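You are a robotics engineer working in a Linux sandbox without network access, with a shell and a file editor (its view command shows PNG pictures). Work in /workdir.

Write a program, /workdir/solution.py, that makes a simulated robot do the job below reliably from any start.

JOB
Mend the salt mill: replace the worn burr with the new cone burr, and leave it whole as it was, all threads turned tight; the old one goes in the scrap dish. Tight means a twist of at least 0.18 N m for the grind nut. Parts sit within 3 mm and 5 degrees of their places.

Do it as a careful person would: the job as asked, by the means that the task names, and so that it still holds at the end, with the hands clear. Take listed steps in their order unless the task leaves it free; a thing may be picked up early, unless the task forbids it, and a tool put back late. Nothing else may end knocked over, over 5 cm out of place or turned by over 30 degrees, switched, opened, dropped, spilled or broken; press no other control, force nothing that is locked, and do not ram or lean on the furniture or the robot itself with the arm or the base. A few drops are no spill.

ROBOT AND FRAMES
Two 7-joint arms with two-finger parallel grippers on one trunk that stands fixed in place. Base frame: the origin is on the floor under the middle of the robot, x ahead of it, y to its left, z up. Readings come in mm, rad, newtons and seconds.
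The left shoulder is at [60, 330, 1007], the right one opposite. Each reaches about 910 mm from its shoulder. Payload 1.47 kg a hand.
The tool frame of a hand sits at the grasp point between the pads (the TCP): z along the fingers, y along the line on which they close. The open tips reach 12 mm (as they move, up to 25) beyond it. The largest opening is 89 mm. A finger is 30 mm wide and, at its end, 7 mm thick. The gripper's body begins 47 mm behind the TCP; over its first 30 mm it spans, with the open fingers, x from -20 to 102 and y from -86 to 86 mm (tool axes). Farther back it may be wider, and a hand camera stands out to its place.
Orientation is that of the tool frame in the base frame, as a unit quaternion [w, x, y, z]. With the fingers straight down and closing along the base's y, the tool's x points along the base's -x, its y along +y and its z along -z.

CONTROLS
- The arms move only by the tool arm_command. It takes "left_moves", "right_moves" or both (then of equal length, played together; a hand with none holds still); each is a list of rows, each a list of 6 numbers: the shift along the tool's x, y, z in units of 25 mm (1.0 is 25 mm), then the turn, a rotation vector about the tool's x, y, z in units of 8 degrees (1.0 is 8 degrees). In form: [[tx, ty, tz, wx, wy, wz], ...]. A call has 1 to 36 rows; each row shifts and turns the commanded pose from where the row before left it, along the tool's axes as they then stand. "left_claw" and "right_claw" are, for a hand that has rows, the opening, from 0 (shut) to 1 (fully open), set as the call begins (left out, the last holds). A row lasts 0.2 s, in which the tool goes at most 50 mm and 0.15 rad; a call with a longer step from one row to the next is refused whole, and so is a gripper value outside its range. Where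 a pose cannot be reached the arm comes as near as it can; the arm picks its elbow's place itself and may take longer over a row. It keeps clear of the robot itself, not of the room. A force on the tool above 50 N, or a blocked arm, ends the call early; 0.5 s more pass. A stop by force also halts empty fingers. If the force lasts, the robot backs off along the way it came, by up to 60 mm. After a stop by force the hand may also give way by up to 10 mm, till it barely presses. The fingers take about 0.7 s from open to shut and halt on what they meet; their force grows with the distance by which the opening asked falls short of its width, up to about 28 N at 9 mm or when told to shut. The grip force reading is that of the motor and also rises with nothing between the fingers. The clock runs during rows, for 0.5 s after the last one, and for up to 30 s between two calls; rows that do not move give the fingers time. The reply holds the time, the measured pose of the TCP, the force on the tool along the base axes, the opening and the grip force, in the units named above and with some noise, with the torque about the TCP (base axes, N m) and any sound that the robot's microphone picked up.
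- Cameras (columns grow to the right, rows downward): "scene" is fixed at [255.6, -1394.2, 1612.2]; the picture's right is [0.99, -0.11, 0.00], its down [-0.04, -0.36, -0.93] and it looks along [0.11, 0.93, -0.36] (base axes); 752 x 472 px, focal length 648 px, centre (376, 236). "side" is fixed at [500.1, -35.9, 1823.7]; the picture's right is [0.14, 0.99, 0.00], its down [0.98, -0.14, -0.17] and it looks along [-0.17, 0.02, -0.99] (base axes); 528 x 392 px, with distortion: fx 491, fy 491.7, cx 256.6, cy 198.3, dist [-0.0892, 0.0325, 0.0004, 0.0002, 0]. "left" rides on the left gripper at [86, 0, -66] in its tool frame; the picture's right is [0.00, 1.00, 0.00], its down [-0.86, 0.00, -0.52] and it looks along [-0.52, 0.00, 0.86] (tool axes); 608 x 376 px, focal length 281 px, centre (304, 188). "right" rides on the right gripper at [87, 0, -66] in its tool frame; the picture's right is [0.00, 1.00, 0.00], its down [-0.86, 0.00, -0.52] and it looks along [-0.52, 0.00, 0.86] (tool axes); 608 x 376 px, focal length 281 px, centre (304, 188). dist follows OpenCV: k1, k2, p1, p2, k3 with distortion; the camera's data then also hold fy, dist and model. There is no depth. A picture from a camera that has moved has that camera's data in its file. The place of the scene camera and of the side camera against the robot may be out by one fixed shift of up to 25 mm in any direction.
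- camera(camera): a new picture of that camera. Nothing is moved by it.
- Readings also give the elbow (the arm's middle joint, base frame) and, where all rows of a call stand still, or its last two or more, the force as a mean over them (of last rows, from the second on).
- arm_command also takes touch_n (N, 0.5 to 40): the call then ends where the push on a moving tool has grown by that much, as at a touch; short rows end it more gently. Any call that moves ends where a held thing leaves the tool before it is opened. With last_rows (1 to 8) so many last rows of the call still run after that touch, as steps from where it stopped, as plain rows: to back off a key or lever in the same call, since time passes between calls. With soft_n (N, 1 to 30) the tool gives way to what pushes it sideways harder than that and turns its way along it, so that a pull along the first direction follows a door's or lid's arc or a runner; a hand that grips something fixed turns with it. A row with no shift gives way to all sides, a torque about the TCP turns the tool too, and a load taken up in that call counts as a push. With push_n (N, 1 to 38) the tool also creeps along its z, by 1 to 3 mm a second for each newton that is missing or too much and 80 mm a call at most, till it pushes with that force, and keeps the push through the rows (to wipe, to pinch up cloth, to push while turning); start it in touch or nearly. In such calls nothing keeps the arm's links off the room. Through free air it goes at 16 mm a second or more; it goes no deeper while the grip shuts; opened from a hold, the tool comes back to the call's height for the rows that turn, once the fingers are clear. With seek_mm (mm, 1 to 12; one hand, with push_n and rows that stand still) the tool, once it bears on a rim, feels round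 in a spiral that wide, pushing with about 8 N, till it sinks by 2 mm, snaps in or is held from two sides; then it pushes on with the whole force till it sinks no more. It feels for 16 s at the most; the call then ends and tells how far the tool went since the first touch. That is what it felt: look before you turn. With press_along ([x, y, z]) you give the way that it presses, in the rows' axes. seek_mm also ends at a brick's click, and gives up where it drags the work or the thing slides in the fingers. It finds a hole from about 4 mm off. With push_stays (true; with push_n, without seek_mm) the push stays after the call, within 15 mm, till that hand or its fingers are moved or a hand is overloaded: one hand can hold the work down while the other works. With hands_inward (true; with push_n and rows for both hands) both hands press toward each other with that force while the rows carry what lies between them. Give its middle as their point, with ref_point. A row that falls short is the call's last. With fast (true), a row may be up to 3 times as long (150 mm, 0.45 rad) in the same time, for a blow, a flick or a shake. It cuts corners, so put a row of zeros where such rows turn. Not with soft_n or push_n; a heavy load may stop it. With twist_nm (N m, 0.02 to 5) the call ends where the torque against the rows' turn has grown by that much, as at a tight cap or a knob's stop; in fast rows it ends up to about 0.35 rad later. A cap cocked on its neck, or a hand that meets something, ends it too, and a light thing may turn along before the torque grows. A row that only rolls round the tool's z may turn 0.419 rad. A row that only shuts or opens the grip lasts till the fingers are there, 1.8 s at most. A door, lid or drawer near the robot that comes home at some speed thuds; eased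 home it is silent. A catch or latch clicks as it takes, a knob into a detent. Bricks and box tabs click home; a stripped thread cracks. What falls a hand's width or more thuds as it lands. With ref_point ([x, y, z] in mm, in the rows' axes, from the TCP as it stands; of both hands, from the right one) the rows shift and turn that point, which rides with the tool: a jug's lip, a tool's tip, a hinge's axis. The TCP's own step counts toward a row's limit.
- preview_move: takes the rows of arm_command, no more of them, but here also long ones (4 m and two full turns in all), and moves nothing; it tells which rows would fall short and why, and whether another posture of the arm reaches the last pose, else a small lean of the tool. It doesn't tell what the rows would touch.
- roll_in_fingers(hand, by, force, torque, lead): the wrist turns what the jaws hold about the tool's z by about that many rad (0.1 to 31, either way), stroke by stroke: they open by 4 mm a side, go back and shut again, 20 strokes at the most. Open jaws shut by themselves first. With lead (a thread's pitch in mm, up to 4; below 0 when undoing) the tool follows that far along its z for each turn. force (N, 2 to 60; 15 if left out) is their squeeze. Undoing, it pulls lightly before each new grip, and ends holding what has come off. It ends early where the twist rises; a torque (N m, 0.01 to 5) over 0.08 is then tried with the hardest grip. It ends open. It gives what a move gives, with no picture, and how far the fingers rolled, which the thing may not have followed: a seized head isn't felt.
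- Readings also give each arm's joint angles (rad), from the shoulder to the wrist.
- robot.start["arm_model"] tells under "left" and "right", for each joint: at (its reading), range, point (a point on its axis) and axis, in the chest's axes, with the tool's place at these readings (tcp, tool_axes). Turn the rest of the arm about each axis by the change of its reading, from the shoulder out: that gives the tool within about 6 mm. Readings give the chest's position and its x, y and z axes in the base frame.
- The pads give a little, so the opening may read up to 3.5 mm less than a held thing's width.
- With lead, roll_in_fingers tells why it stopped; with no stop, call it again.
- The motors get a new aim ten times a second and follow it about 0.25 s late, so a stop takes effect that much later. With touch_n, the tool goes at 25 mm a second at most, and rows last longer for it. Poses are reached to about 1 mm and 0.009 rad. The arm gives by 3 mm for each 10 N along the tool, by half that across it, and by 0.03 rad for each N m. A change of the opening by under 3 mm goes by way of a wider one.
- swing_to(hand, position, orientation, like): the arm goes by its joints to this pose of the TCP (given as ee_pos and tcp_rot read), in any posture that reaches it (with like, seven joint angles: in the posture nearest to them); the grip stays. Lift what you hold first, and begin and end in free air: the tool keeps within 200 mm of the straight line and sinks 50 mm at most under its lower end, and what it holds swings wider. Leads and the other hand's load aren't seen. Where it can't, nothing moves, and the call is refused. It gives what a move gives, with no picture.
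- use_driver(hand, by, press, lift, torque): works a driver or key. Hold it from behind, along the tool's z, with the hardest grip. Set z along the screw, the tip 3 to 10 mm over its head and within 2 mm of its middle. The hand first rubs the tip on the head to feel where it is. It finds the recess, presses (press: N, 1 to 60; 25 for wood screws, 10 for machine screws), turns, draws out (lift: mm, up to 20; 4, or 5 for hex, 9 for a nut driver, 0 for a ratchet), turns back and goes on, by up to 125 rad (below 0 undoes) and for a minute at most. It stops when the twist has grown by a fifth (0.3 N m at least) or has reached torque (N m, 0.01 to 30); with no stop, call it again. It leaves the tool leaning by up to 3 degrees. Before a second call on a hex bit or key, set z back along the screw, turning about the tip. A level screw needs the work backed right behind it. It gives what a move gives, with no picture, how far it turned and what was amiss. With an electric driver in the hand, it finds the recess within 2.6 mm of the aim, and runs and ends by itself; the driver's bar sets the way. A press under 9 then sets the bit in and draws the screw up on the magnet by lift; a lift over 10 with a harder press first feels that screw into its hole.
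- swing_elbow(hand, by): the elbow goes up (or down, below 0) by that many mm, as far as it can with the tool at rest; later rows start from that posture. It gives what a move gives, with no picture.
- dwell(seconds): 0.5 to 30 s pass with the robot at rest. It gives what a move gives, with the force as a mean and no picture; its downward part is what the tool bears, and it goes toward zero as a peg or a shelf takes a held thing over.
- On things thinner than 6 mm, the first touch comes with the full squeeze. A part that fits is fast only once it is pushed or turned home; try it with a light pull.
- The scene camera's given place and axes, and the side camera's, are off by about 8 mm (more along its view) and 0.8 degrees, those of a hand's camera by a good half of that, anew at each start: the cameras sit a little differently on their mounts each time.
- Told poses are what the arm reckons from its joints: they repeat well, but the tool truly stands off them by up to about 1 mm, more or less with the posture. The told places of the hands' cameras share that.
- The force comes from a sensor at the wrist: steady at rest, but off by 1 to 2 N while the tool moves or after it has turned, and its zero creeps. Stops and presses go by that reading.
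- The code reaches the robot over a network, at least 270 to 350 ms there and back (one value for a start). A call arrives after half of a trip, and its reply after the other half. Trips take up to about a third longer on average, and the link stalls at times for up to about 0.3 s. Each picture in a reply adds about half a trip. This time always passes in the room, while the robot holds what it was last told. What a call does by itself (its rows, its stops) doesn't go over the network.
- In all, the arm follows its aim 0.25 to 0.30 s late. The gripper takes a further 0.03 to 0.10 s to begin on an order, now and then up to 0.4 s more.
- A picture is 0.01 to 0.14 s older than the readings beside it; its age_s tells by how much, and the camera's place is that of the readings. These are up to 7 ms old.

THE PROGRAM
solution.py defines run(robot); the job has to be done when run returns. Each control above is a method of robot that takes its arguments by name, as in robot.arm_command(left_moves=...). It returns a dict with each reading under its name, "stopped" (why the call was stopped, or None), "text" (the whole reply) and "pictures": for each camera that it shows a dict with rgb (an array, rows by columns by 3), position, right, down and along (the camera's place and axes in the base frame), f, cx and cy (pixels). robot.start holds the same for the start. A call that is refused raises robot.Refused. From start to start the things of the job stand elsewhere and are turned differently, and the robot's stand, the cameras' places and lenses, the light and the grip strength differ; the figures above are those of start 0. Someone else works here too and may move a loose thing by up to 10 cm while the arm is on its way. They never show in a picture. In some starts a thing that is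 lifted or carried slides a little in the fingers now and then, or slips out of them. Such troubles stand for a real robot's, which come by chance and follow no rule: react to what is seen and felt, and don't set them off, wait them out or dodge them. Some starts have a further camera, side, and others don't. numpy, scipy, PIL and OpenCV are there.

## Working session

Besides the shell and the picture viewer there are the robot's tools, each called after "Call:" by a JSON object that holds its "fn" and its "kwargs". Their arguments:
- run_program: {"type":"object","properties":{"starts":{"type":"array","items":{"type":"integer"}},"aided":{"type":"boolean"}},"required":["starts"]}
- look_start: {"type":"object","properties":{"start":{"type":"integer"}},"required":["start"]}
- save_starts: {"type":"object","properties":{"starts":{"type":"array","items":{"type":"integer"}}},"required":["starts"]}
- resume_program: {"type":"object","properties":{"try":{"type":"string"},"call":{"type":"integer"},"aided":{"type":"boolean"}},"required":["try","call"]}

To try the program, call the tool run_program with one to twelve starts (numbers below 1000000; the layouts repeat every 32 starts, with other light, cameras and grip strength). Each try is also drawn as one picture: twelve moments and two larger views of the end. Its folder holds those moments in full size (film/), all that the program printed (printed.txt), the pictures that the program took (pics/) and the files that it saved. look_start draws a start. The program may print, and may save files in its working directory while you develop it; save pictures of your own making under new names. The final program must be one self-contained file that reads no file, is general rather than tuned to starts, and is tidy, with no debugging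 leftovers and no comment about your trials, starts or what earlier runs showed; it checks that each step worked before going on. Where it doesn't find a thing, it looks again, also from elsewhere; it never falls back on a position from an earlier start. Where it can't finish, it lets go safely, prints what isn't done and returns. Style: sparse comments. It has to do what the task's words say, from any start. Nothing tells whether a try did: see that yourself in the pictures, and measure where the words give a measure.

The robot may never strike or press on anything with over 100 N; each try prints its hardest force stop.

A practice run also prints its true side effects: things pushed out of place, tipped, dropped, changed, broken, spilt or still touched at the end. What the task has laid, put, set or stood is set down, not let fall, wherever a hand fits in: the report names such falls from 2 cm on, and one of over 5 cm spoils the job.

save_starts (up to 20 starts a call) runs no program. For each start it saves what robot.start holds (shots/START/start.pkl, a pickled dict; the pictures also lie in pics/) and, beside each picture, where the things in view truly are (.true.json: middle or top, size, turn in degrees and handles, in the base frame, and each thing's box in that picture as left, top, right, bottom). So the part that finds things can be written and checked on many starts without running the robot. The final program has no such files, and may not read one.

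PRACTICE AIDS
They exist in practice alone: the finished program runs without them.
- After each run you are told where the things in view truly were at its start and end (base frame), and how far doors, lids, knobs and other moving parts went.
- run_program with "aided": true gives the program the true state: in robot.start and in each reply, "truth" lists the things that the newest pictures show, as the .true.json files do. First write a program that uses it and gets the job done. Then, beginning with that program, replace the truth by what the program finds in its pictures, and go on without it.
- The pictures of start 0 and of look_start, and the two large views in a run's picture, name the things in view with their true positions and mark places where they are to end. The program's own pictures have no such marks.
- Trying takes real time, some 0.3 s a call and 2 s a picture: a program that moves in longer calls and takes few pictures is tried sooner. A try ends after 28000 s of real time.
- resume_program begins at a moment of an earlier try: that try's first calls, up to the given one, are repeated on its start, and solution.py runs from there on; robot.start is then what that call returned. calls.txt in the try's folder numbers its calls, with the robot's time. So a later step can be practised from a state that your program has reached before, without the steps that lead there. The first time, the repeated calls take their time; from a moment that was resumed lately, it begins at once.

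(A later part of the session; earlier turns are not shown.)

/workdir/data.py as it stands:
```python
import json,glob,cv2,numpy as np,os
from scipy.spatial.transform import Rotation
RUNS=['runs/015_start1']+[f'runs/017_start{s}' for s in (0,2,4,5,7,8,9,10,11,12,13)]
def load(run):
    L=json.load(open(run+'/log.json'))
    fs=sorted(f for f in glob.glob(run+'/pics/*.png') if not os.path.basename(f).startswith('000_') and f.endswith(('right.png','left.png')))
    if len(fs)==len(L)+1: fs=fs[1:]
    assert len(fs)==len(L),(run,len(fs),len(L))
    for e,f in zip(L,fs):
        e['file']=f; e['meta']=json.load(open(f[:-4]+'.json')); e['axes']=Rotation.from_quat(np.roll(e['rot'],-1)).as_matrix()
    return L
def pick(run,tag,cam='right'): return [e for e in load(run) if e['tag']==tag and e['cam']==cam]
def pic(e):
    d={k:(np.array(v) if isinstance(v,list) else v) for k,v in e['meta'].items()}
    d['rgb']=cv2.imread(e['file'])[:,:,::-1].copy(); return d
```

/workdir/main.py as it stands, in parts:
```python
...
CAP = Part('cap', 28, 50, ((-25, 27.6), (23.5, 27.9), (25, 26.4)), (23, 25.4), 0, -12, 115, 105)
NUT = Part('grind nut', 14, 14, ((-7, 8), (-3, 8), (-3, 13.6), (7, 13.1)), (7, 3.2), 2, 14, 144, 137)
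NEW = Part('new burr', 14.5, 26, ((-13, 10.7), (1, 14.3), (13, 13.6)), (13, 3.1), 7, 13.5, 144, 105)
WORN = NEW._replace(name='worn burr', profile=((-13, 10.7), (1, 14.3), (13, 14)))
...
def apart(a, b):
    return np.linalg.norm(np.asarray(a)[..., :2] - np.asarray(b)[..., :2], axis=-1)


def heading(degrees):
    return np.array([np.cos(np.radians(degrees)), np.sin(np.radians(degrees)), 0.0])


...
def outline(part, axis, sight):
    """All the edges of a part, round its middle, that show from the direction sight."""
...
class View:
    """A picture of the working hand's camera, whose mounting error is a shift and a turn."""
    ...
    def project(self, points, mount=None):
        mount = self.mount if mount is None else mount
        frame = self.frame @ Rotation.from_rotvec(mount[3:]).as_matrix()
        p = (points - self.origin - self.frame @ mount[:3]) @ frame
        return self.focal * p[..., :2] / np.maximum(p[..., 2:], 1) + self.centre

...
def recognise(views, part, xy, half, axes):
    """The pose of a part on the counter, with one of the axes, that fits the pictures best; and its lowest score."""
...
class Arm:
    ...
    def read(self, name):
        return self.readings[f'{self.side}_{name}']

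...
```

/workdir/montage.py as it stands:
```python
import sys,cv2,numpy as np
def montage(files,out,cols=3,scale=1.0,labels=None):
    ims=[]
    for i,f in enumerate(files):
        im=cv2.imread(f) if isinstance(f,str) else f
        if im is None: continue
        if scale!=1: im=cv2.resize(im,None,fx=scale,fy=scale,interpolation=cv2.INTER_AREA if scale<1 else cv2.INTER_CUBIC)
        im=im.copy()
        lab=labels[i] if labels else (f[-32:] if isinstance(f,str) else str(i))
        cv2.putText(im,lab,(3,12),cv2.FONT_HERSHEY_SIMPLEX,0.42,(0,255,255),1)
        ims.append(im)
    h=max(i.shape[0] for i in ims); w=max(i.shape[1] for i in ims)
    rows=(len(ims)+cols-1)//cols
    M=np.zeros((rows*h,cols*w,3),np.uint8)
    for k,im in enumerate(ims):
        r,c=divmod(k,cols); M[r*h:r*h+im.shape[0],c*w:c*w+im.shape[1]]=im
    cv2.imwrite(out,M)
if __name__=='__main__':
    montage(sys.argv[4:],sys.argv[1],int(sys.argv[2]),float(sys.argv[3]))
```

```bash
cd /workdir
python3 - <<'E'
s=open('data.py').read()
s=s.replace("    assert len(fs)==len(L)","    if len(fs)==len(L)+1: fs=fs[1:]\n    assert len(fs)==len(L)")
open('data.py','w').write(s)
E
cat > tl.py <<'E'
from main import *; import data, pickle, time, cv2
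from montage import montage
np.set_printoptions(precision=2,suppress=True,linewidth=200)
def view(e,m=None): return View(data.pic(e),np.array(e['pos']),e['axes'],e['width'],np.array(e['mount']) if m is None else m)
def tr(e,n): return np.array(e['truth'][n]['centre'],float)
def final_mount(L): return np.array(L[-1]['mount'])
NAMES={CAP:'mill cap',NUT:'grind nut',WORN:'worn burr',NEW:'cone burr'}
def draw(e,v,part,pose,size=None,out=240):
    im=cv2.imread(e['file']); p=v.project(pose.middle)
    size=size or int(3.6*part.radius*v.focal/np.linalg.norm(v.eye-pose.middle))+6; z=out/size
    c=cv2.resize(cv2.getRectSubPix(im,(size,size),tuple(map(float,p))),(out,out),interpolation=cv2.INTER_CUBIC)
    for q in v.project(pose.middle+outline(part,pose.axis,v.eye-pose.middle)[:,:3]):
        q=(q-p+size/2)*z-0.5; cv2.circle(c,(int(round(q[0])),int(round(q[1]))),1,(0,255,0),-1)
    return c
E
cat > t17.py <<'E'
from tl import *
L=data.load('runs/033_start26'); ims=[];lab=[]
for part,t0,t1,yaw in ((NUT,365,385,-36),(CAP,436,500,26),(NEW,619,646,37),(NEW,691,716,218)):
  for e in L:
    if t0<e['time']<t1 and NAMES[part] in e['truth'] and apart(e['pos'],tr(e,NAMES[part]))<60:
        v=view(e); c=tr(e,NAMES[part])
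        pose,s=recognise([v],part,c,5,[heading(yaw)]); p2,s2=recognise([v],part,c,8,[heading(yaw+180)])
        ims.append(draw(e,v,part,pose)); lab.append(f"{e['time']:.0f} {e['tag'][-8:]} {s:.2f} opp {s2:.2f}")
montage(ims[:20],'v/a.png',5,1,lab)
E
python3 t17.py
```

```text
(no output)
```

View /workdir/v/a.png

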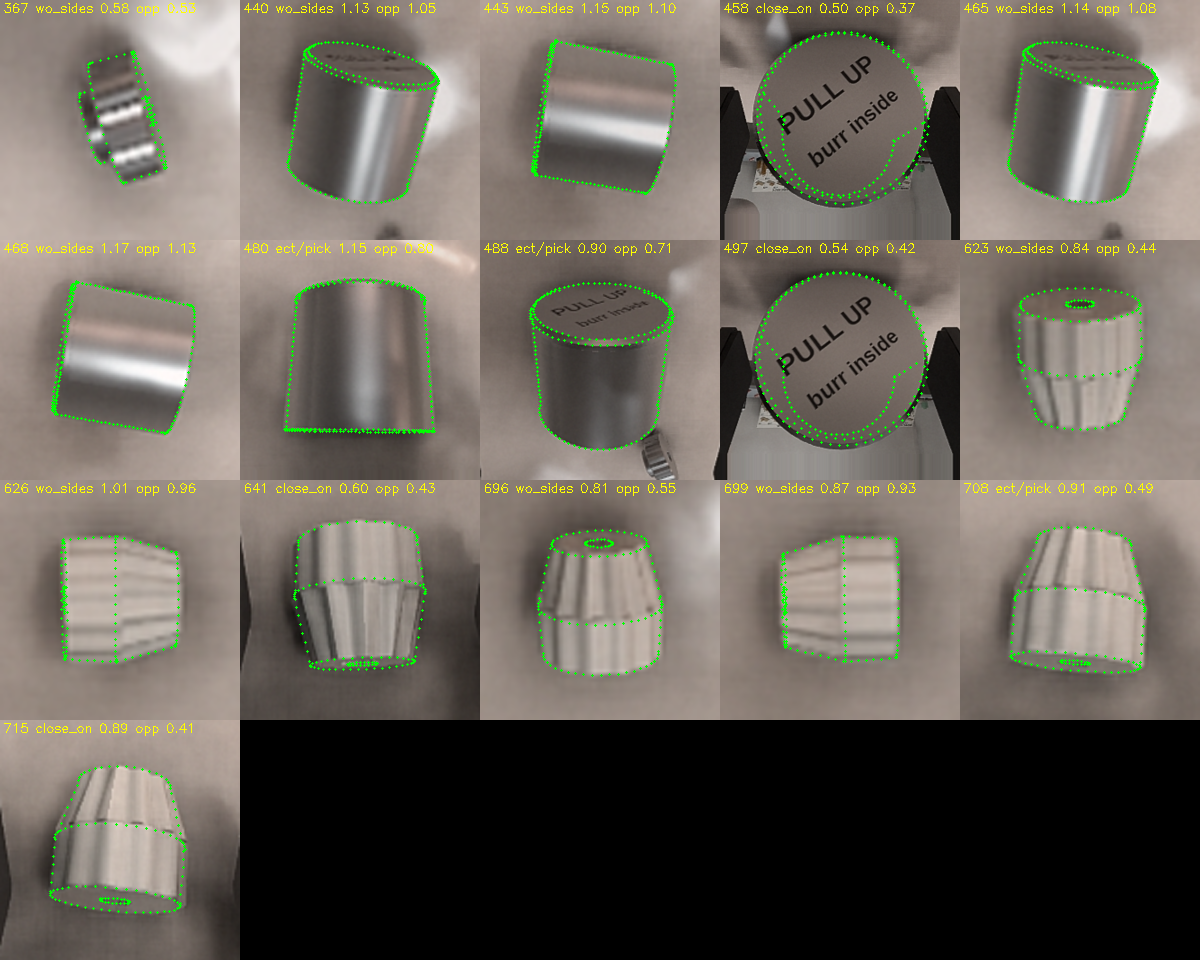

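```bash
cd /workdir && ls && wc -l main.py dev.py && sed -n 1,420p main.py
```

```text
aided1.py
aided2.py
b1.py
b2.py
data.py
dev.py
e1.py
e10.py
e11.py
e2.py
e3.py
e4.py
e5.py
e6.py
e7.py
e8.py
e9.py
ed.py
kin.py
lib0.py
main.py
main_v1.py
mk.py
montage.py
mounts.pkl
pics
pose.py
runs
shots
solution.py
start0
t1.py
t10.py
t11.py
t12.py
t13.py
t14.py
t15.py
t16.py
t17.py
t2.py
t3.py
t4.py
t5.py
t6.py
t7.py
t8.py
t9.py
tl.py
truth.py
v
vis0.py
vis1.py
vis2.py
 1224 main.py
  105 dev.py
 1329 total
"""Replaces the worn burr of a salt mill.

The left hand steadies the mill. The right hand does the work and finds everything with its own camera.
Lengths are in mm, heights count from the counter, and a hand's yaw and pitch are in degrees.
"""
from collections import namedtuple
from itertools import chain, islice

import cv2
import numpy as np
from scipy import ndimage
from scipy.optimize import least_squares
from scipy.spatial.transform import Rotation

# profile: (level over the middle, radius) from the underside up; bore: the level it reaches and its radius;
# band: the level of the widest stretch; sink: the TCP over the top when gripped upright;
# rim and rest: heights of the underside where the part meets the mill and where it comes to lie.
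Part = namedtuple('Part', 'name radius height profile bore band sink rim rest')
CAP = Part('cap', 28, 50, ((-25, 27.6), (23.5, 27.9), (25, 26.4)), (23, 25.4), 0, -12, 115, 105)
NUT = Part('grind nut', 14, 14, ((-7, 8), (-3, 8), (-3, 13.6), (7, 13.1)), (7, 3.2), 2, 14, 144, 137)
NEW = Part('new burr', 14.5, 26, ((-13, 10.7), (1, 14.3), (13, 13.6)), (13, 3.1), 7, 13.5, 144, 105)
WORN = NEW._replace(name='worn burr', profile=((-13, 10.7), (1, 14.3), (13, 14)))

# axis points from a part's underside to its top.
Pose = namedtuple('Pose', 'middle axis')

COUNTER = 890.0
MILL_RADIUS, RING_TOP, SHAFT_TOP = 29.0, 115.0, 144.0
RING_EDGES = ((16.5, 115.0), (25.25, 114.0), (25.25, 103.75), (28.5, 104.5))
NUT_HOME, THREAD_PITCH, THREAD_TURNS = 145.0, 1.0, 6.0
DISH_RADIUS, DISH_HEIGHT, DISH_FLOOR = 64.0, 20.0, 4.0
DISH_EDGES = ((50.5, 18.0), (48.0, 21.0))

CRUISE = 196.0
WORK_YAW, STROKE = -188.0, 160.0
HOLD_YAW, HOLD_PITCH, HOLD_HEIGHT = -8.0, 55.0, 76.0
OPEN, FINGERTIP = 89.0, 25.3
LEANS, TURNS = (0, 8, -8, 16, -16, 24, -24, 32, -32), ((-60, 90), (30, -90))
SURE, LIKELY, FAINT = 1.0, 0.7, 0.55

UP = np.array([0.0, 0.0, 1.0])
STILL = [0.0] * 6


class Stuck(Exception):
    """The job cannot go on."""


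class Dropped(Exception):
    """The carried part has left the fingers."""


def at(xy, height=0.0):
    return np.array([xy[0], xy[1], COUNTER + height])


def apart(a, b):
    return np.linalg.norm(np.asarray(a)[..., :2] - np.asarray(b)[..., :2], axis=-1)


def heading(degrees):
    return np.array([np.cos(np.radians(degrees)), np.sin(np.radians(degrees)), 0.0])


def tool_axes(yaw, pitch=0.0):
    """Fingers down, tipped by pitch toward the heading yaw; the camera is on the side facing away from it."""
    return Rotation.from_euler('ZY', [yaw, -pitch], degrees=True).as_matrix() @ np.diag([-1.0, 1.0, -1.0])


def grid(centre, half, step):
    x, y = np.meshgrid(*[np.arange(-h, h + step / 2, step) for h in np.broadcast_to(half, 2)], indexing='ij')
    return np.stack([x, y, 0 * x], -1) + centre


def arc(radius, height=0.0, middle=0.0, half=np.pi, count=40):
    """Points on a level circle, each with its tangent."""
    angle = middle + half * (2 * np.arange(count) + 1 - count) / count
    c, s = np.cos(angle), np.sin(angle)
    return np.column_stack([radius * c, radius * s, np.full(count, height), -s, c, 0 * c])


def square(half, height, yaw):
    """Points on the straight sides of a level square, each with its tangent."""
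    sides = [(heading(yaw + turn), heading(yaw + turn + 90)) for turn in range(0, 360, 90)]
    return np.array([[*half * (out + offset * along) + height * UP, *along]
                     for out, along in sides for offset in np.linspace(-0.68, 0.68, 8)])


def rings(radii, heights=(0.0,), count=12):
    return np.vstack([arc(r, h, count=count)[:, :3] for r in radii for h in heights])


def face(part):
    """The edges on a part's top, round its middle."""
    (level, radius), (end, hole) = part.profile[-1], part.bore
    return np.vstack([arc(radius, level, count=48), arc(hole, level, count=32)][:1 + (end == level)])


def outline(part, axis, sight):
    """All the edges of a part, round its middle, that show from the direction sight."""
    (levels, radii), (end, bore) = np.transpose(part.profile), part.bore
    front = sight - (sight @ axis) * axis
    frame = np.array([front, np.cross(axis, front), axis]) / [[np.linalg.norm(front)], [np.linalg.norm(front)], [1]]
    sight = frame @ sight / np.linalg.norm(sight)
    circles = [*part.profile, (levels[0], bore), (end, bore)]
    edges = [arc(radius, level, count=int(16 + 2 * radius)) for level, radius in circles]
    for level in np.arange(levels[0] + 1, levels[-1], 1.8 / max(sight[0], 0.1)):
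        edges += [[0, side * np.interp(level, levels, radii), level, 0, 0, 1] for side in (1, -1)]
    edges = np.vstack(edges)
    rays = edges[:, None, :3] + np.arange(1, 75, 0.5)[:, None] * sight
    radius, level = apart(rays, (0, 0)), rays[..., 2]
    solid = (radius < np.interp(level, levels, radii, 0, 0) - 0.15) & ((radius > bore + 0.15) | (level > end))
    return (edges[~solid.any(1)].reshape(-1, 3) @ frame).reshape(-1, 6)


def depth(part, axis):
    """How far a part reaches below its middle."""
    return max(radius * np.hypot(*axis[:2]) - level * axis[2] for level, radius in part.profile)


def on_counter(part, xy, axis=UP):
    return Pose(at(xy, depth(part, axis)), axis)


def upright(pose):
    return pose.axis[2] > 0.9


def on_its_side(pose):
    return abs(pose.axis[2]) < 0.5


def grasp(part, pose, yaw, pitch, turn=0):
    """The TCP that has the part deepest between the pads, with the fingertips off the counter before and after a turn."""
    if upright(pose) and not pitch:
        return pose.middle + (part.height / 2 + part.sink) * UP
    axes = tool_axes(yaw, pitch)
    axis = axes.T @ pose.axis
    x, inset = np.reshape(np.meshgrid(np.arange(-14, 14.1, 0.5), np.arange(-8, 16, 0.5)), (2, -1))
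    middles = np.column_stack([x, 0 * x, FINGERTIP - inset]) - part.band * axis
    before, after = (depth(part, frame @ axis) + (FINGERTIP * UP - middles) @ frame[2] - 15 * abs(frame[2, 0])
                     for frame in (axes, tool_axes(yaw, pitch + turn)))
    hold = np.minimum(inset, 15 - np.abs(x)) + 0.05 * (inset - np.abs(x))
    return pose.middle - axes @ middles[np.argmax(hold - 100 * ((before < 2) | (after < -4)))]


def lean_cost(pitch):
    return 8 + 0.5 * abs(pitch) if pitch else 0


def finger_boxes(width):
    tip, half = 26.5 - 14.5 * (width / OPEN) ** 2.4, width / 2
    boxes = [((-15, 15), (half, half + 7), (-25, tip)), ((-15, 15), (half + 6, half + 14), (-40, tip - 14)),
             ((-19, 19), (half + 4, half + 34), (-58, tip - 48))]
    return [(x, (side * y[0], side * y[1]), z) for x, y, z in boxes for side in (1, -1)]


def hand_points(width):
    body = [((-18, 18), (-width / 2 - 42, width / 2 + 42), (-100, -40)), ((-38, 38), (-56, 56), (-200, -65)),
            ((-60, -38), (-20, 20), (-135, -95)), ((40, 110), (-20, 20), (-120, -55)),
            ((-53, 53), (-53, 53), (-300, -210))]
    lattices = [np.meshgrid(*[np.linspace(a, b, int(abs(b - a) / 18) + 2) for a, b in box])
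                for box in finger_boxes(width) + body]
    return np.vstack([np.stack(lattice, -1).reshape(-1, 3) for lattice in lattices])


def clearance(points, obstacles):
    """The least gap between points and upright cylinders (x, y, radius, height)."""
    beside = apart(points[:, None], obstacles) - obstacles[:, 2]
    return np.maximum(beside, points[:, None, 2] - COUNTER - obstacles[:, 3]).min()


class View:
    """A picture of the working hand's camera, whose mounting error is a shift and a turn."""

    def __init__(self, picture, tcp, axes, width, mount):
        self.mount = mount
        self.origin = np.array(picture['position'], float)
        self.frame = np.array([picture['right'], picture['down'], picture['along']], float).T
        self.focal, self.centre = picture['f'], np.array([picture['cx'], picture['cy']]) - 0.5
        rgb = cv2.GaussianBlur(np.asarray(picture['rgb'], np.float32), (0, 0), 0.8) + 1
        self.seen = np.ones(rgb.shape[:2], np.float32)
        for box in finger_boxes(width):
            self.hide(np.stack(np.meshgrid(*box), -1).reshape(-1, 3) @ axes.T + tcp)
        margin = 5 if mount.any() else 35
        self.seen = cv2.erode(self.seen, np.ones((margin, margin), np.uint8))

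        # Colours are taken against the counter, which is the commonest light one.
        grey = rgb.mean(2)
        low, high = np.percentile(grey[self.seen > 0], [72, 90])
        tone = rgb / np.median(rgb[(grey >= low) & (grey <= high)], axis=0)
        self.light = tone.mean(2)
        self.warmth = np.log((tone[..., 0] + 0.03) / (tone[..., 2] + 0.03))

        tone = np.log(tone + 0.15)
        gx, gy = cv2.Sobel(tone, -1, 1, 0, scale=0.125), cv2.Sobel(tone, -1, 0, 1, scale=0.125)
        xx, yy, xy = (gx * gx).mean(2), (gy * gy).mean(2), (gx * gy).mean(2)
        energy = cv2.GaussianBlur(xx + yy, (0, 0), 1.8) + 3 * np.percentile(xx + yy, 30) + 0.012 ** 2
        self.edges = np.dstack([(xx - yy) / energy * self.seen, 2 * xy / energy * self.seen, self.seen])

    @property
    def eye(self):
        return self.origin + self.frame @ self.mount[:3]

    def project(self, points, mount=None):
        mount = self.mount if mount is None else mount
        frame = self.frame @ Rotation.from_rotvec(mount[3:]).as_matrix()
        p = (points - self.origin - self.frame @ mount[:3]) @ frame
        return self.focal * p[..., :2] / np.maximum(p[..., 2:], 1) + self.centre

    def hide(self, points):
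        cv2.fillConvexPoly(self.seen, cv2.convexHull(self.project(points).astype(np.int32)), 0)

    def hide_things(self, things):
        for x, y, radius, height in things:
            self.hide(at((x, y)) + rings([radius + 8], (0, height)))

    def sample(self, image, points):
        pixels = self.project(points).astype(np.float32)
        flat, image = pixels.reshape(-1, pixels.shape[-2], 2), np.asarray(image, np.float32)
        values = [cv2.remap(image, flat[i:i + 30000], None, cv2.INTER_LINEAR) for i in range(0, len(flat), 30000)]
        return np.concatenate(values).reshape(pixels.shape[:-1] + image.shape[2:])

    def match(self, outline, spots):
        """How well the picture's edges run along an outline put at each of the spots."""
        if len(spots) > 2000:
            return np.concatenate([self.match(outline, some) for some in np.array_split(spots, len(spots) // 1000)])
        points = spots[:, None] + outline[:, :3]
        u, v = np.moveaxis(self.project(points + outline[:, 3:]) - self.project(points), -1, 0)
        c, s, seen = np.moveaxis(self.sample(self.edges, points), -1, 0)
        along = (c * (v * v - u * u) - 2 * s * u * v) / (u * u + v * v + 1e-9)
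        return along.sum(-1) / np.maximum(seen.sum(-1), 0.7 * len(outline))

    def fit(self, outline, guess, half):
        """The best place for an outline on the level of a guess, and its score."""
        step = np.linalg.norm(guess + outline[0, :3] - self.eye) / self.focal * 1.4
        spots = grid(guess, half, step).reshape(-1, 3)
        for _ in range(3):
            scores = self.match(outline, spots)
            best = spots[scores.argmax()]
            spots, step = grid(best, step, step / 4).reshape(-1, 3), step / 4
        return best, scores.max()

    def fit_in_depth(self, outline, guess, half, rises):
        """As fit, but also on other levels along the line of sight."""
        ray = guess - self.eye
        return max((self.fit(outline, guess + rise * ray / ray[2], half) for rise in rises), key=lambda found: found[1])

    def lettering(self, middle):
        """The dark marks on the cap's top, by radius and degree."""
        marks = self.sample(self.light, middle + rings(np.arange(5, 23), [CAP.height / 2], 360).reshape(-1, 360, 3))
        marks = np.minimum(marks / (cv2.GaussianBlur(marks, (0, 0), 12) + 0.02) - 1, 0)
        marks -= marks.mean(1, keepdims=True)
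        return marks / (np.linalg.norm(marks) + 1e-9)


def likeness(marks, others):
    """How alike two letterings are, for each degree of turn between them."""
    return np.fft.irfft((np.fft.rfft(marks) * np.fft.rfft(others).conj()).sum(0))


def share(views, test, points):
    """The share of the points (last axis) that pass a test in the views which show them."""
    passed = sum(v.sample(np.dstack([test(v) * v.seen, v.seen]), points).sum(-2) for v in views)
    return passed[..., 0] / np.maximum(passed[..., 1], 0.6 * points.shape[-2])


def brown(view):
    return (view.warmth > 0.18) & (view.light < 0.42)


def rusty(view):
    return view.warmth > 0.25


def black(view):
    return np.clip((0.72 - view.light) / 0.2, 0, 1) * (view.warmth < 0.12)


def plain(view):
    light = cv2.GaussianBlur(np.minimum(view.light, 0.97), (0, 0), 1.0)
    return (light > 0.62) & (np.hypot(*np.gradient(light)) < 0.016)


def find_mill(views, centre, half):
    """The mill by its wooden body with steel above it."""
    spots = grid(at(centre), half, 5.0)
    wood = share(views, brown, spots[..., None, :] + rings([18], (3, 15, 30, 42), 6))
    above = share(views, brown, spots[..., None, :] + rings([22], (100, 112), 6))
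    scores = wood - 0.5 * above
    if scores.max() < 0.55:
        return None
    best = spots.reshape(-1, 3)[scores.argmax()]
    return spots[(scores > scores.max() - 0.03) & (apart(spots, best) < 30)].mean(0)[:2]


def find_dish(views, centre, half):
    """The dish: a dark patch with light counter round it and a square rim."""
    spots = grid(at(centre, DISH_HEIGHT / 2), half, 4.0)
    reach = np.linalg.norm(grid(0, 92, 4.0), axis=-1)
    inside, border = reach < 48, (reach > 72) & (reach < 90)
    dark = share(views, black, spots[..., None, :]).astype(np.float32)
    scores = cv2.filter2D(dark, -1, inside / inside.sum() - border / border.sum())
    peaks = (scores == ndimage.maximum_filter(scores, 21)) & (scores > 0.3)
    rims = [np.vstack([square(*edge, yaw) for edge in DISH_EDGES]) for yaw in range(0, 90, 3)]
    for patch in spots[peaks][np.argsort(-scores[peaks])[:6]]:
        near = grid(at(patch), 12, 1.5).reshape(-1, 3)
        matches = [view.match(rim, near) for view in views for rim in rims]
        if np.max(matches) > 0.92:
            return near[np.max(matches, 0).argmax(), :2]
    return None


def map_counter(views, centre, things):
    """Spots on the counter, the free room round each, and the clutter behind them; known things are left out."""
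    spots = grid(at(centre), (350, 480), 5.0)
    for view in views:
        view.hide_things(things)
    free = share(views, plain, spots[..., None, :] + rings([2], count=4)) > 0.7
    for x, y, radius, height in things:
        free |= apart(spots, (x, y)) < radius + 0.3 * height + 18
    labels, _ = ndimage.label(ndimage.binary_opening(free, iterations=2))
    free = labels == np.bincount(labels[labels > 0]).argmax()
    bulky = ndimage.binary_opening(np.maximum.accumulate(free) & ~free, np.ones((13, 13)))
    depth = 5 * ndimage.distance_transform_edt(bulky)[::4, ::4]
    cells = (depth > 0) & (depth < 70)
    clutter = np.column_stack([spots[::4, ::4][cells][:, :2], np.full(cells.sum(), 14), 60 + 3.5 * depth[cells]])
    return spots, 5 * ndimage.distance_transform_edt(np.pad(free, 1))[1:-1, 1:-1], clutter


def find_strays(views, spots, room, things, part):
    """Places on the free counter where something of a part's size shows that is not a known thing; best first."""
    for view in views:
        view.hide_things(things)
    odd = share(views, lambda view: ~plain(view), spots[..., None, :] + rings([2], [5], 4)).astype(np.float32)
    reach = np.linalg.norm(grid(0, 60, 5.0), axis=-1) - part.radius
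    inside, border = reach < 3, (reach > 16) & (reach < 30)
    scores = cv2.filter2D(odd, -1, inside / inside.sum() - border / border.sum()) + 1e-6 * room
    peaks = (scores == ndimage.maximum_filter(scores, 11)) & (scores > 0.12) & (room > 5)
    return spots[peaks][np.argsort(-scores[peaks])]


def recognise(views, part, xy, half, axes):
    """The pose of a part on the counter, with one of the axes, that fits the pictures best; and its lowest score."""
    fits = []
    for axis in axes:
        middle, step = on_counter(part, xy, axis).middle, 1.5
        outlines = [outline(part, axis, view.eye - middle) for view in views]
        spots = grid(middle, half, step).reshape(-1, 3)
        for _ in range(2):
            scores = np.array([view.match(edges, spots) for view, edges in zip(views, outlines)])
            weight = [len(edges) for edges in outlines] @ (scores - 0.5)
            best = weight.argmax()
            fit = weight[best], Pose(spots[best], axis), scores[:, best].min()
            spots = grid(spots[best], step, step / 3).reshape(-1, 3)
        fits.append(fit)
    return max(fits, key=lambda fit: fit[0])[1:]


def calibrate(views, pixels, guess):
    """The camera's mounting error, the place of a point that all views show, and the misfit in pixels."""
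    def misfit(x):
        errors = [view.project(guess + [x[6], x[7], 0], x[:6]) - pixel for view, pixel in zip(views, pixels)]
        return np.r_[np.ravel(errors), x[:3] / 15, x[3:6] / 0.025]
    result = least_squares(misfit, np.zeros(8), x_scale=[1, 1, 1, 0.005, 0.005, 0.005, 1, 1], loss='soft_l1')
    return result.x[:6], guess + [*result.x[6:], 0], np.abs(result.fun[:-6]).max()


class Arm:
    """One arm, moved by the place, yaw and pitch of its tool."""

    def __init__(self, robot, side, readings):
        self.robot, self.side, self.readings = robot, side, readings
        joints = np.array(robot.start['arm_model'][side]['point']) + robot.start['chest position']
        self.shoulder = joints[0]
        self.span = np.linalg.norm(joints[3] - joints[1]) + np.linalg.norm(joints[5] - joints[3])
        self.yaw, self.pitch, self.load = 0.0, 0.0, None
        self.sync()

    def read(self, name):
        return self.readings[f'{self.side}_{name}']

    @property
    def pos(self):
        return np.array(self.read('ee_pos'), float)

    @property
    def axes(self):
        return Rotation.from_quat(np.roll(self.read('tcp_rot'), -1)).as_matrix()

    def sync(self):
        self.aim, self.goal, self.aim_axes = self.pos, self.pos, self.axes
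        yaw = np.degrees(np.arctan2(-self.axes[0, 1], self.axes[1, 1]))
        self.yaw = yaw + 360 * round((self.yaw - yaw) / 360)

    def bearing(self, pos):
        return np.degrees(np.arctan2(pos[1] - self.shoulder[1], pos[0] - self.shoulder[0]))

    def slack(self, pos, axes):
        """How much farther the arm could stretch at this pose."""
        wrist = pos - 247 * axes[:, 2] - self.shoulder
        along = wrist @ axes[:, 2]
        return self.span - 12 - np.hypot(np.linalg.norm(wrist - along * axes[:, 2]) - 76, along)

    def leaned(self, pos, axes):
        """The axes, tipped outward just enough to bring the place within reach."""
        about = heading(self.bearing(pos) - 90)
        for lean in np.radians(np.arange(0, 50, 0.5)):
            tipped = Rotation.from_rotvec(about * lean).as_matrix() @ axes
            if self.slack(pos, tipped) >= 0:
                break
        return tipped

    def send(self, rows, width=None, **options):
        options[f'{self.side}_moves'] = [[float(value) for value in row] for row in rows]
        if width is not None:
            options[f'{self.side}_claw'] = float(np.clip(width / OPEN, 0, 1))
        reply = self.robot.arm_command(**options)
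        self.readings.update(reply)
        if reply['stopped']:
```

```bash
cd /workdir && sed -n 420,800p main.py
```

```text
        if reply['stopped']:
            self.sync()
        if self.load and ('left the tool' in (reply['stopped'] or '') or not self.grips(self.load)):
            raise Dropped
        return reply

    def go(self, pos=None, yaw=None, pitch=None, width=None, step=35.0, wait=0, rest=0, loaded=False, **options):
        """Moves in a straight line, between rows of standing still. In free air a small miss is made up next time."""
        pos = self.goal if pos is None else np.array(pos, float)
        start = np.array([self.yaw, self.pitch])
        angles = np.array([self.yaw if yaw is None else yaw, self.pitch if pitch is None else pitch])
        distance = np.linalg.norm(pos - self.aim)
        rolling = distance < 2 and angles[1] == 0 == self.pitch and self.slack(pos, tool_axes(0)) > 0
        count = int(np.ceil(max(distance / step, np.linalg.norm(angles - start) / (22 if rolling else 7), 1)))
        rows, origin = [STILL] * wait, self.aim
        for t in np.arange(1, count + 1) / count:
            place = origin + t * (pos - origin)
            axes = self.leaned(place, tool_axes(*start + t * (angles - start)))
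            turn = Rotation.from_matrix(self.aim_axes.T @ axes).as_rotvec()
            limit = 0.41 if rolling and np.linalg.norm(turn[:2]) < 1e-4 else 0.145
            pieces = int(np.linalg.norm(turn) / limit) + 1
            for _ in range(pieces):
                rows.append([*self.aim_axes.T @ (place - self.aim) / pieces / 25, *np.degrees(turn) / pieces / 8])
                self.aim_axes = self.aim_axes @ Rotation.from_rotvec(turn / pieces).as_matrix()
            self.aim, self.aim_axes = place, axes
        rows += [STILL] * rest
        self.goal, (self.yaw, self.pitch) = pos, angles
        for first in range(0, len(rows), 36):
            reply = self.send(rows[first:first + 36], width, **options)
            if reply['stopped']:
                if 'left the tool' in reply['stopped']:
                    return self.go(pos, *angles, width, step, **options)
                if not options:
                    raise Stuck(f'the {self.side} arm was stopped on its way')
                return reply
        if not loaded and not options:
            miss, twist = self.pos - self.aim, Rotation.from_matrix(self.aim_axes.T @ self.axes).as_rotvec()
            gain = 1.0 if np.linalg.norm(miss) > 2.5 else 0.6
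            self.aim = self.aim + gain * miss
            self.aim_axes = self.aim_axes @ Rotation.from_rotvec(gain * twist).as_matrix()
        return reply

    def settle(self):
        for _ in range(3):
            if np.linalg.norm(self.pos - self.goal) > 0.5:
                self.go(rest=1)

    def grip(self, width):
        self.send([STILL], width)

    def grips(self, part):
        return -6 < self.read('grip_width') - 2 * part.radius < 3

    def push(self, force, rows=6):
        reply = self.send([STILL] * rows, push_n=force)
        self.sync()
        self.aim = self.aim - 0.72 * max(self.read('contact_force')[2], 0) * UP
        return reply

    def comes_loose(self, lift):
        """Whether what is gripped follows a light pull; if not, the hand goes back."""
        self.go(rest=2, loaded=True)
        before, bearing = self.pos[2], self.read('mean force')[2]
        self.go(self.goal + lift * UP, rest=3, loaded=True)
        if bearing - self.read('mean force')[2] < 2.5 and self.pos[2] - before > 0.55 * lift:
            return True
        self.go(self.goal - lift * UP, loaded=True)
        return False

    def square_elbow(self):
        """Brings the elbow into the plane of shoulder and hand, away from the other arm."""
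        bearing = np.radians(self.bearing(self.pos))
        like = [bearing - 0.1, 0.25, 0.1, 1.35, 0.0, 1.55, bearing - np.radians(self.yaw) - np.pi]
        try:
            self.readings.update(self.robot.swing_to(hand=self.side, position=self.read('ee_pos'),
                                                     orientation=self.read('tcp_rot'), like=[float(q) for q in like]))
        except self.robot.Refused:
            return
        self.sync()


class Job:
    def __init__(self, robot):
        self.robot, self.readings = robot, dict(robot.start)
        self.holder, self.hand = Arm(robot, 'left', self.readings), Arm(robot, 'right', self.readings)
        self.mount = np.zeros(6)
        self.mill = self.dish = self.lettering = None
        self.spots = self.room = self.clutter = None
        self.stack, self.loose = [WORN, NUT, CAP], {}
        self.in_hand = None
        self.holding = False
        self.undone = 0.0

    # Looking

    def look(self):
        reply = self.robot.camera(camera='right')
        self.readings.update(reply)
        hand = self.hand
        return View(reply['pictures']['right'], hand.pos, hand.axes, hand.read('grip_width'), self.mount)

    def pause(self, seconds):
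        self.readings.update(self.robot.dwell(seconds=seconds))

    def sweep(self, x):
        """Pictures along the counter, with the fingers shut to hide little."""
        for y in (100, -100, -300):
            self.travel(at((x, y), 250), min(0, self.hand.bearing((x, y)) - 25), width=0)
            yield self.look()

    def look_round(self, xy):
        """Pictures of a place from above and then from several sides."""
        for shift, turn in (((0, 0), 0), ((0, -80), 0), ((-70, 70), 60), ((-70, -20), -70), ((-110, 0), 130)):
            self.travel(at(xy[:2] + shift, self.cruise + 15), WORK_YAW + turn)
            yield self.look()

    def look_from_two_sides(self, place, yaw=WORK_YAW):
        """Two pictures at right angles; the place is asked for anew before each."""
        for side in sorted((yaw + 45, yaw - 45), key=lambda side: abs(side - self.hand.yaw)):
            self.travel(at(place(), self.cruise), side)
            yield self.look()

    def survey(self):
        self.park_holder()
        views, centre = [], (620, -100)
        for x in (450, 550, 380):
            views += self.sweep(x)
            self.mill = find_mill(views, centre, (280, 420))
            if self.mill is not None and self.calibrate(views):
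                break
        else:
            raise Stuck('the mill was not found')
        for x in (None, 550, 380):
            views += self.sweep(x) if x else []
            self.dish = find_dish(views, centre, (300, 460))
            spot, score = max((view.fit(face(NEW), at(centre, NEW.height / 2), (240, 380)) for view in views
                               if view.eye[2] > COUNTER + 280), key=lambda found: found[1])
            if self.dish is not None and score > SURE:
                break
        else:
            raise Stuck('the scrap dish or the new burr was not found')
        self.loose[NEW] = on_counter(NEW, spot)
        self.spots, self.room, self.clutter = map_counter(views, centre, self.things())

    def calibrate(self, views):
        """Works out how the camera sits from pictures of the cap's top, and adds these to the views."""
        top, rim, new, pixels = at(self.mill, self.top_height(CAP)), arc(CAP.profile[-1][1], count=48), [], []
        for yaw, ahead, aside, height in ((-95, 20, 0, 225), (-95, -10, 45, 190), (-188, -20, -80, 255),
                                          (-188, 0, 0, 185), (-275, -10, -45, 195), (-275, 40, 40, 250)):
            self.travel(at(top, height) - ahead * heading(yaw) + aside * heading(yaw + 90), yaw, width=OPEN)
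            view = self.look()
            spot, score = view.fit_in_depth(rim, top, 36, np.arange(-12, 13, 4))
            if score > SURE:
                new.append(view)
                pixels.append(view.project(spot))
        if len(new) < 4:
            return False
        for _ in range(2):
            self.mount[:], top, misfit = calibrate(new, pixels, top)
            pixels = [view.project(view.fit(rim, top, 3)[0]) for view in new]
        self.mill = top[:2]
        views += new
        return misfit < 1.5

    def top_height(self, part):
        return NUT_HOME if part is NUT and not self.undone else part.rest + part.height

    def sight_mill(self, view, half):
        """Where a picture shows the mill near its known place, or None."""
        if CAP in self.stack:
            edges = arc(CAP.profile[-1][1], self.top_height(CAP), count=48)
        else:
            toward = view.eye[:2] - self.mill
            edges = np.vstack([arc(*edge, np.arctan2(toward[1], toward[0]), 1.75, 30) for edge in RING_EDGES])
        spot, score = view.fit(edges, at(self.mill), half)
        return spot[:2] if score > LIKELY else None

    def mill_in_place(self):
        spot = self.sight_mill(self.look(), 8)
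        return spot is not None and apart(spot, self.mill) < 3.5

    def centre_on_mill(self):
        """Crosses two lines of sight to the mill's axis; where it has gone, looks round for it."""
        for _ in range(4):
            views, spots = [], []
            for view in self.look_from_two_sides(lambda: self.mill):
                spot = self.sight_mill(view, 22)
                if spot is not None:
                    self.mill = spot
                    views.append(view)
                    spots.append(spot)
            if len(spots) == 2 and apart(*spots) < 4:
                across = [np.cross(at(spot) - view.eye, UP)[:2] for view, spot in zip(views, spots)]
                self.mill = np.linalg.solve(across, np.sum(np.multiply(across, spots), 1))
                return views
            if len(spots) < 2 and not self.holding:
                self.pause(2)
                found = find_mill(list(self.look_round(self.mill)), self.mill, 150)
                self.mill = self.mill if found is None else found
        raise Stuck('the mill was lost from sight')

    def height_on_mill(self, part):
        """How high two new pictures show the part's top on the mill's axis, or None."""
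        views, rim = self.centre_on_mill(), arc(part.profile[-1][1], count=48)
        levels = part.rest + part.height + np.arange(-10, 30, 0.25)
        scores = np.mean([[view.fit(rim, at(self.mill, level), 0.5)[1] for level in levels] for view in views], 0)
        return levels[scores.argmax()] if scores.max() > LIKELY else None

    def sight(self, part, view, pose, half):
        """The pose of a part as a picture shows it near a known one, or None."""
        by_face = upright(pose) or part is CAP and not on_its_side(pose)
        edges = face(part) if by_face else outline(part, pose.axis, view.eye - pose.middle)
        middle, score = view.fit(edges, pose.middle, half)
        return Pose(middle, pose.axis) if score > (LIKELY if by_face else FAINT) else None

    def right_way_up(self, part, view, pose):
        """The pose, turned end for end if a close picture shows the other end."""
        if part is CAP and not on_its_side(pose):
            return Pose(pose.middle, UP if likeness(self.lettering, view.lettering(pose.middle)).max() > 0.35 else -UP)
        return recognise([view], part, pose.middle, 6, [pose.axis, pose.axis * [-1, -1, -1]])[0]

    def examine(self, part, xy):
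        """The pose of a part near a place on the counter, whichever way it lies; or None."""
        yaw = self.yaw_along(xy, self.mill - xy[:2], 75) if apart(xy, self.mill) < 120 else WORK_YAW
        views = list(self.look_from_two_sides(lambda: xy, yaw))
        pose, score = recognise(views, part, xy, 8, [UP])
        if score < SURE:
            lying = [heading(yaw) for yaw in np.arange(0, 360, 170 / part.radius)]
            pose, score = recognise(views, part, xy, 20, [UP, -UP, *lying])
        others = self.things(but=part)
        if score < FAINT or np.any(apart(others, pose.middle) < others[:, 2]):
            return None
        if part is not CAP and (share(views, rusty, pose.middle + rings([4, 8])) > 0.5) != (part is WORN):
            return None
        return pose

    def find(self, part):
        """Looks for a loose part where it was last, then round there, then all along the counter."""
        last = self.loose[part].middle
        pose, views, tried = self.examine(part, last), [], [last]
        search = chain(self.sweep(450), self.look_round(last), self.sweep(560))
        while pose is None:
            more = list(islice(search, 3))
            if not more:
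                raise Stuck(f'the {part.name} was not found on the counter')
            views += more
            for spot in find_strays(views, self.spots, self.room, self.things(but=part), part)[:4]:
                if pose is None and apart(tried, spot).min() > 15:
                    tried.append(spot)
                    pose = self.examine(part, spot)
        self.loose[part] = pose
        return pose

    # Planning

    def things(self, but=None):
        """The job's things as upright cylinders."""
        top = (CAP.radius, self.top_height(CAP)) if CAP in self.stack else (NUT.radius, NUT.rest + NUT.height)
        things = [(*self.mill, MILL_RADIUS, RING_TOP), (*self.mill, *top), (*self.dish, DISH_RADIUS, DISH_HEIGHT)]
        for part, pose in self.loose.items():
            radius = np.hypot(part.radius, part.height / 2) if on_its_side(pose) else part.radius
            things += [(*pose.middle[:2], radius, 2 * depth(part, pose.axis))] * (part is not but)
        return np.array(things)

    def judge(self, part, xy):
        """A rating of the hand's poses at a part there: over 0 where it has room and reach."""
        points = hand_points(2 * part.radius + 22)
        obstacles = np.vstack([self.things(but=part), self.clutter])
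        obstacles = obstacles[apart(obstacles, xy) < max(330, apart(self.mill, xy) + 1)]

        def rating(tcp, yaw, pitch):
            axes = tool_axes(yaw, pitch)
            if self.hand.slack(tcp, axes) < 5:
                return -np.inf
            gap = clearance(points @ axes.T + tcp, obstacles) - 2
            return min(gap, 18) * (4 if gap < 0 else 1 - 0.001 * abs(yaw - WORK_YAW))
        return rating

    def yaw_along(self, xy, direction, margin):
        """The yaw that heads nearest to a direction at a place, within a margin of the wrist's stops."""
        bearing = self.hand.bearing(xy)
        return bearing - np.clip((bearing - np.degrees(np.arctan2(direction[1], direction[0]))) % 360, margin, 360 - margin)

    def yaws(self, xy, along=None):
        """The yaws that the wrist allows at a place; or the one of them that heads along a direction."""
        if along is None:
            return self.hand.bearing(xy) - np.arange(30, 331, 10)
        yaw = self.yaw_along(xy, along, 20)
        return [yaw] if yaw == self.yaw_along(xy, along, 0) else []

    def turning_grasps(self, part, pose, rating):
        """Rating, yaw, pitch and turn of the grasps with room to give a part a quarter turn toward upright."""
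        grasps = []
        for along, (pitch, turn) in zip((pose.axis, -pose.axis) if on_its_side(pose) else [None], TURNS):
            for yaw in self.yaws(pose.middle, along):
                tcp = grasp(part, pose, yaw, pitch, turn)
                turned = pose.middle + tool_axes(yaw, pitch + turn) @ tool_axes(yaw, pitch).T @ (tcp - pose.middle)
                grasps.append((min(rating(tcp, yaw, pitch), rating(turned, yaw, pitch + turn)), yaw, pitch, turn))
        return [choice for choice in grasps if choice[0] > 0]

    def best_grasp(self, part, pose, erect):
        """The yaw and pitch to pick a part with, and the turn that is to follow."""
        rating = self.judge(part, pose.middle)
        grasps = self.turning_grasps(part, pose, rating) if erect and not upright(pose) else []
        if not grasps:
            ways = (pose.axis, -pose.axis) if on_its_side(pose) else [None]
            grasps = [(rating(grasp(part, pose, yaw, pitch), yaw, pitch) - lean_cost(pitch), yaw, pitch, 0)
                      for along in ways for yaw in self.yaws(pose.middle, along) for pitch in LEANS]
        if max(grasps)[0] < -50:
            raise Stuck(f'the {part.name} cannot be reached')
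        return max(grasps)[1:]

    def settings(self, xy, height, pitches):
        """Rating, yaw and pitch of the ways to put the carried part down at a place; best first."""
        rating = self.judge(self.hand.load, xy)
        return sorted(((rating(self.carrying_pose(xy, height, yaw, pitch), yaw, pitch)
                        - lean_cost(pitch - self.hand.pitch), yaw, pitch)
                       for yaw in self.yaws(xy) for pitch in pitches), reverse=True)

    def free_spot(self, part):
        """A roomy place within easy reach, away from the holding arm, and the yaw to put the carried part there with."""
        spots, room = self.spots[::4, ::4].reshape(-1, 3), self.room[::4, ::4].ravel()
        things = self.things(but=part)
        gap = (apart(spots[:, None], things) - things[:, 2]).min(1)
        aside = self.mill[1] - spots[:, 1] - 70
        worth = np.minimum(np.minimum(gap, aside) - part.radius, 55) + np.minimum(room - part.radius, 90)
        usable = (np.minimum(gap, room) > part.radius + 20) & ((aside > part.radius + 20) | (not self.holding))
        for spot in spots[usable][np.argsort((0.1 * apart(spots, self.mill) - worth)[usable])]:
            if self.hand.slack(spot + CRUISE * UP, tool_axes(0)) > 15:
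                for rating, yaw, pitch in self.settings(spot, 0, [self.hand.pitch]):
                    pose = on_counter(part, spot, tool_axes(yaw, pitch) @ self.in_hand.axis)
                    if rating > 3 and (upright(pose) or any(
                            choice[0] > 6 for choice in self.turning_grasps(part, pose, self.judge(part, spot)))):
                        return spot[:2], yaw
                    if not on_its_side(pose):
                        break
        raise Stuck(f'there is no room to put the {part.name} down')

    # Moving

    @property
    def cruise(self):
        """A height at which a carried part clears the mill even if it has slid to the fingertips."""
        return max(CRUISE, NUT.rest + NUT.height + FINGERTIP + 2 * self.hand.load.radius) if self.hand.load else CRUISE

    def travel(self, pos, yaw, pitch=0.0, width=None):
        """Takes the working hand up, over everything on the counter, and down to a pose."""
        hand, level = self.hand, max(COUNTER + self.cruise, pos[2])
        if hand.goal[2] < level - 3:
            hand.go([*hand.goal[:2], level], step=25)
        hand.go([*pos[:2], level], yaw, pitch, width, step=30)
        if pos[2] < level:
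            hand.go(pos, step=25)

    def park_holder(self):
        self.holder.go(at((330, 380), 260), 0, 0, OPEN)

    def holder_path(self, things):
        """The room that the holding hand has on its best way to the mill, that way's yaw, and its end."""
        points, ways = hand_points(OPEN), []
        for yaw in HOLD_YAW + np.arange(-36, 25, 12):
            place = at(self.mill, HOLD_HEIGHT) - 8 * heading(yaw)
            path = [points @ tool_axes(yaw, HOLD_PITCH).T + place - back * heading(yaw) for back in (0, 40, 80)]
            ways.append((clearance(np.vstack(path), things), yaw, place))
        return max(ways, key=lambda way: min(way[0], 10) - 0.05 * abs(way[1] - HOLD_YAW))

    def hold_mill(self):
        holder = self.holder
        for part, thing in zip(list(self.loose), self.things()[3:]):
            if self.holder_path(thing[None])[0] < 2:
                self.pick(part)
                self.park(part)
        self.travel(at(self.mill, 250) - 40 * heading(self.hand.bearing(self.mill)), WORK_YAW, width=OPEN)
        self.hand.square_elbow()
        for _ in range(4):
            self.centre_on_mill()
            self.hand.go(yaw=WORK_YAW)
            _, yaw, place = self.holder_path(self.things()[2:])
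            back = -heading(yaw)
            holder.go(at((place[0] - 110, max(place[1] + 120, 150)), 200), yaw, HOLD_PITCH, OPEN)
            self.holding = True
```

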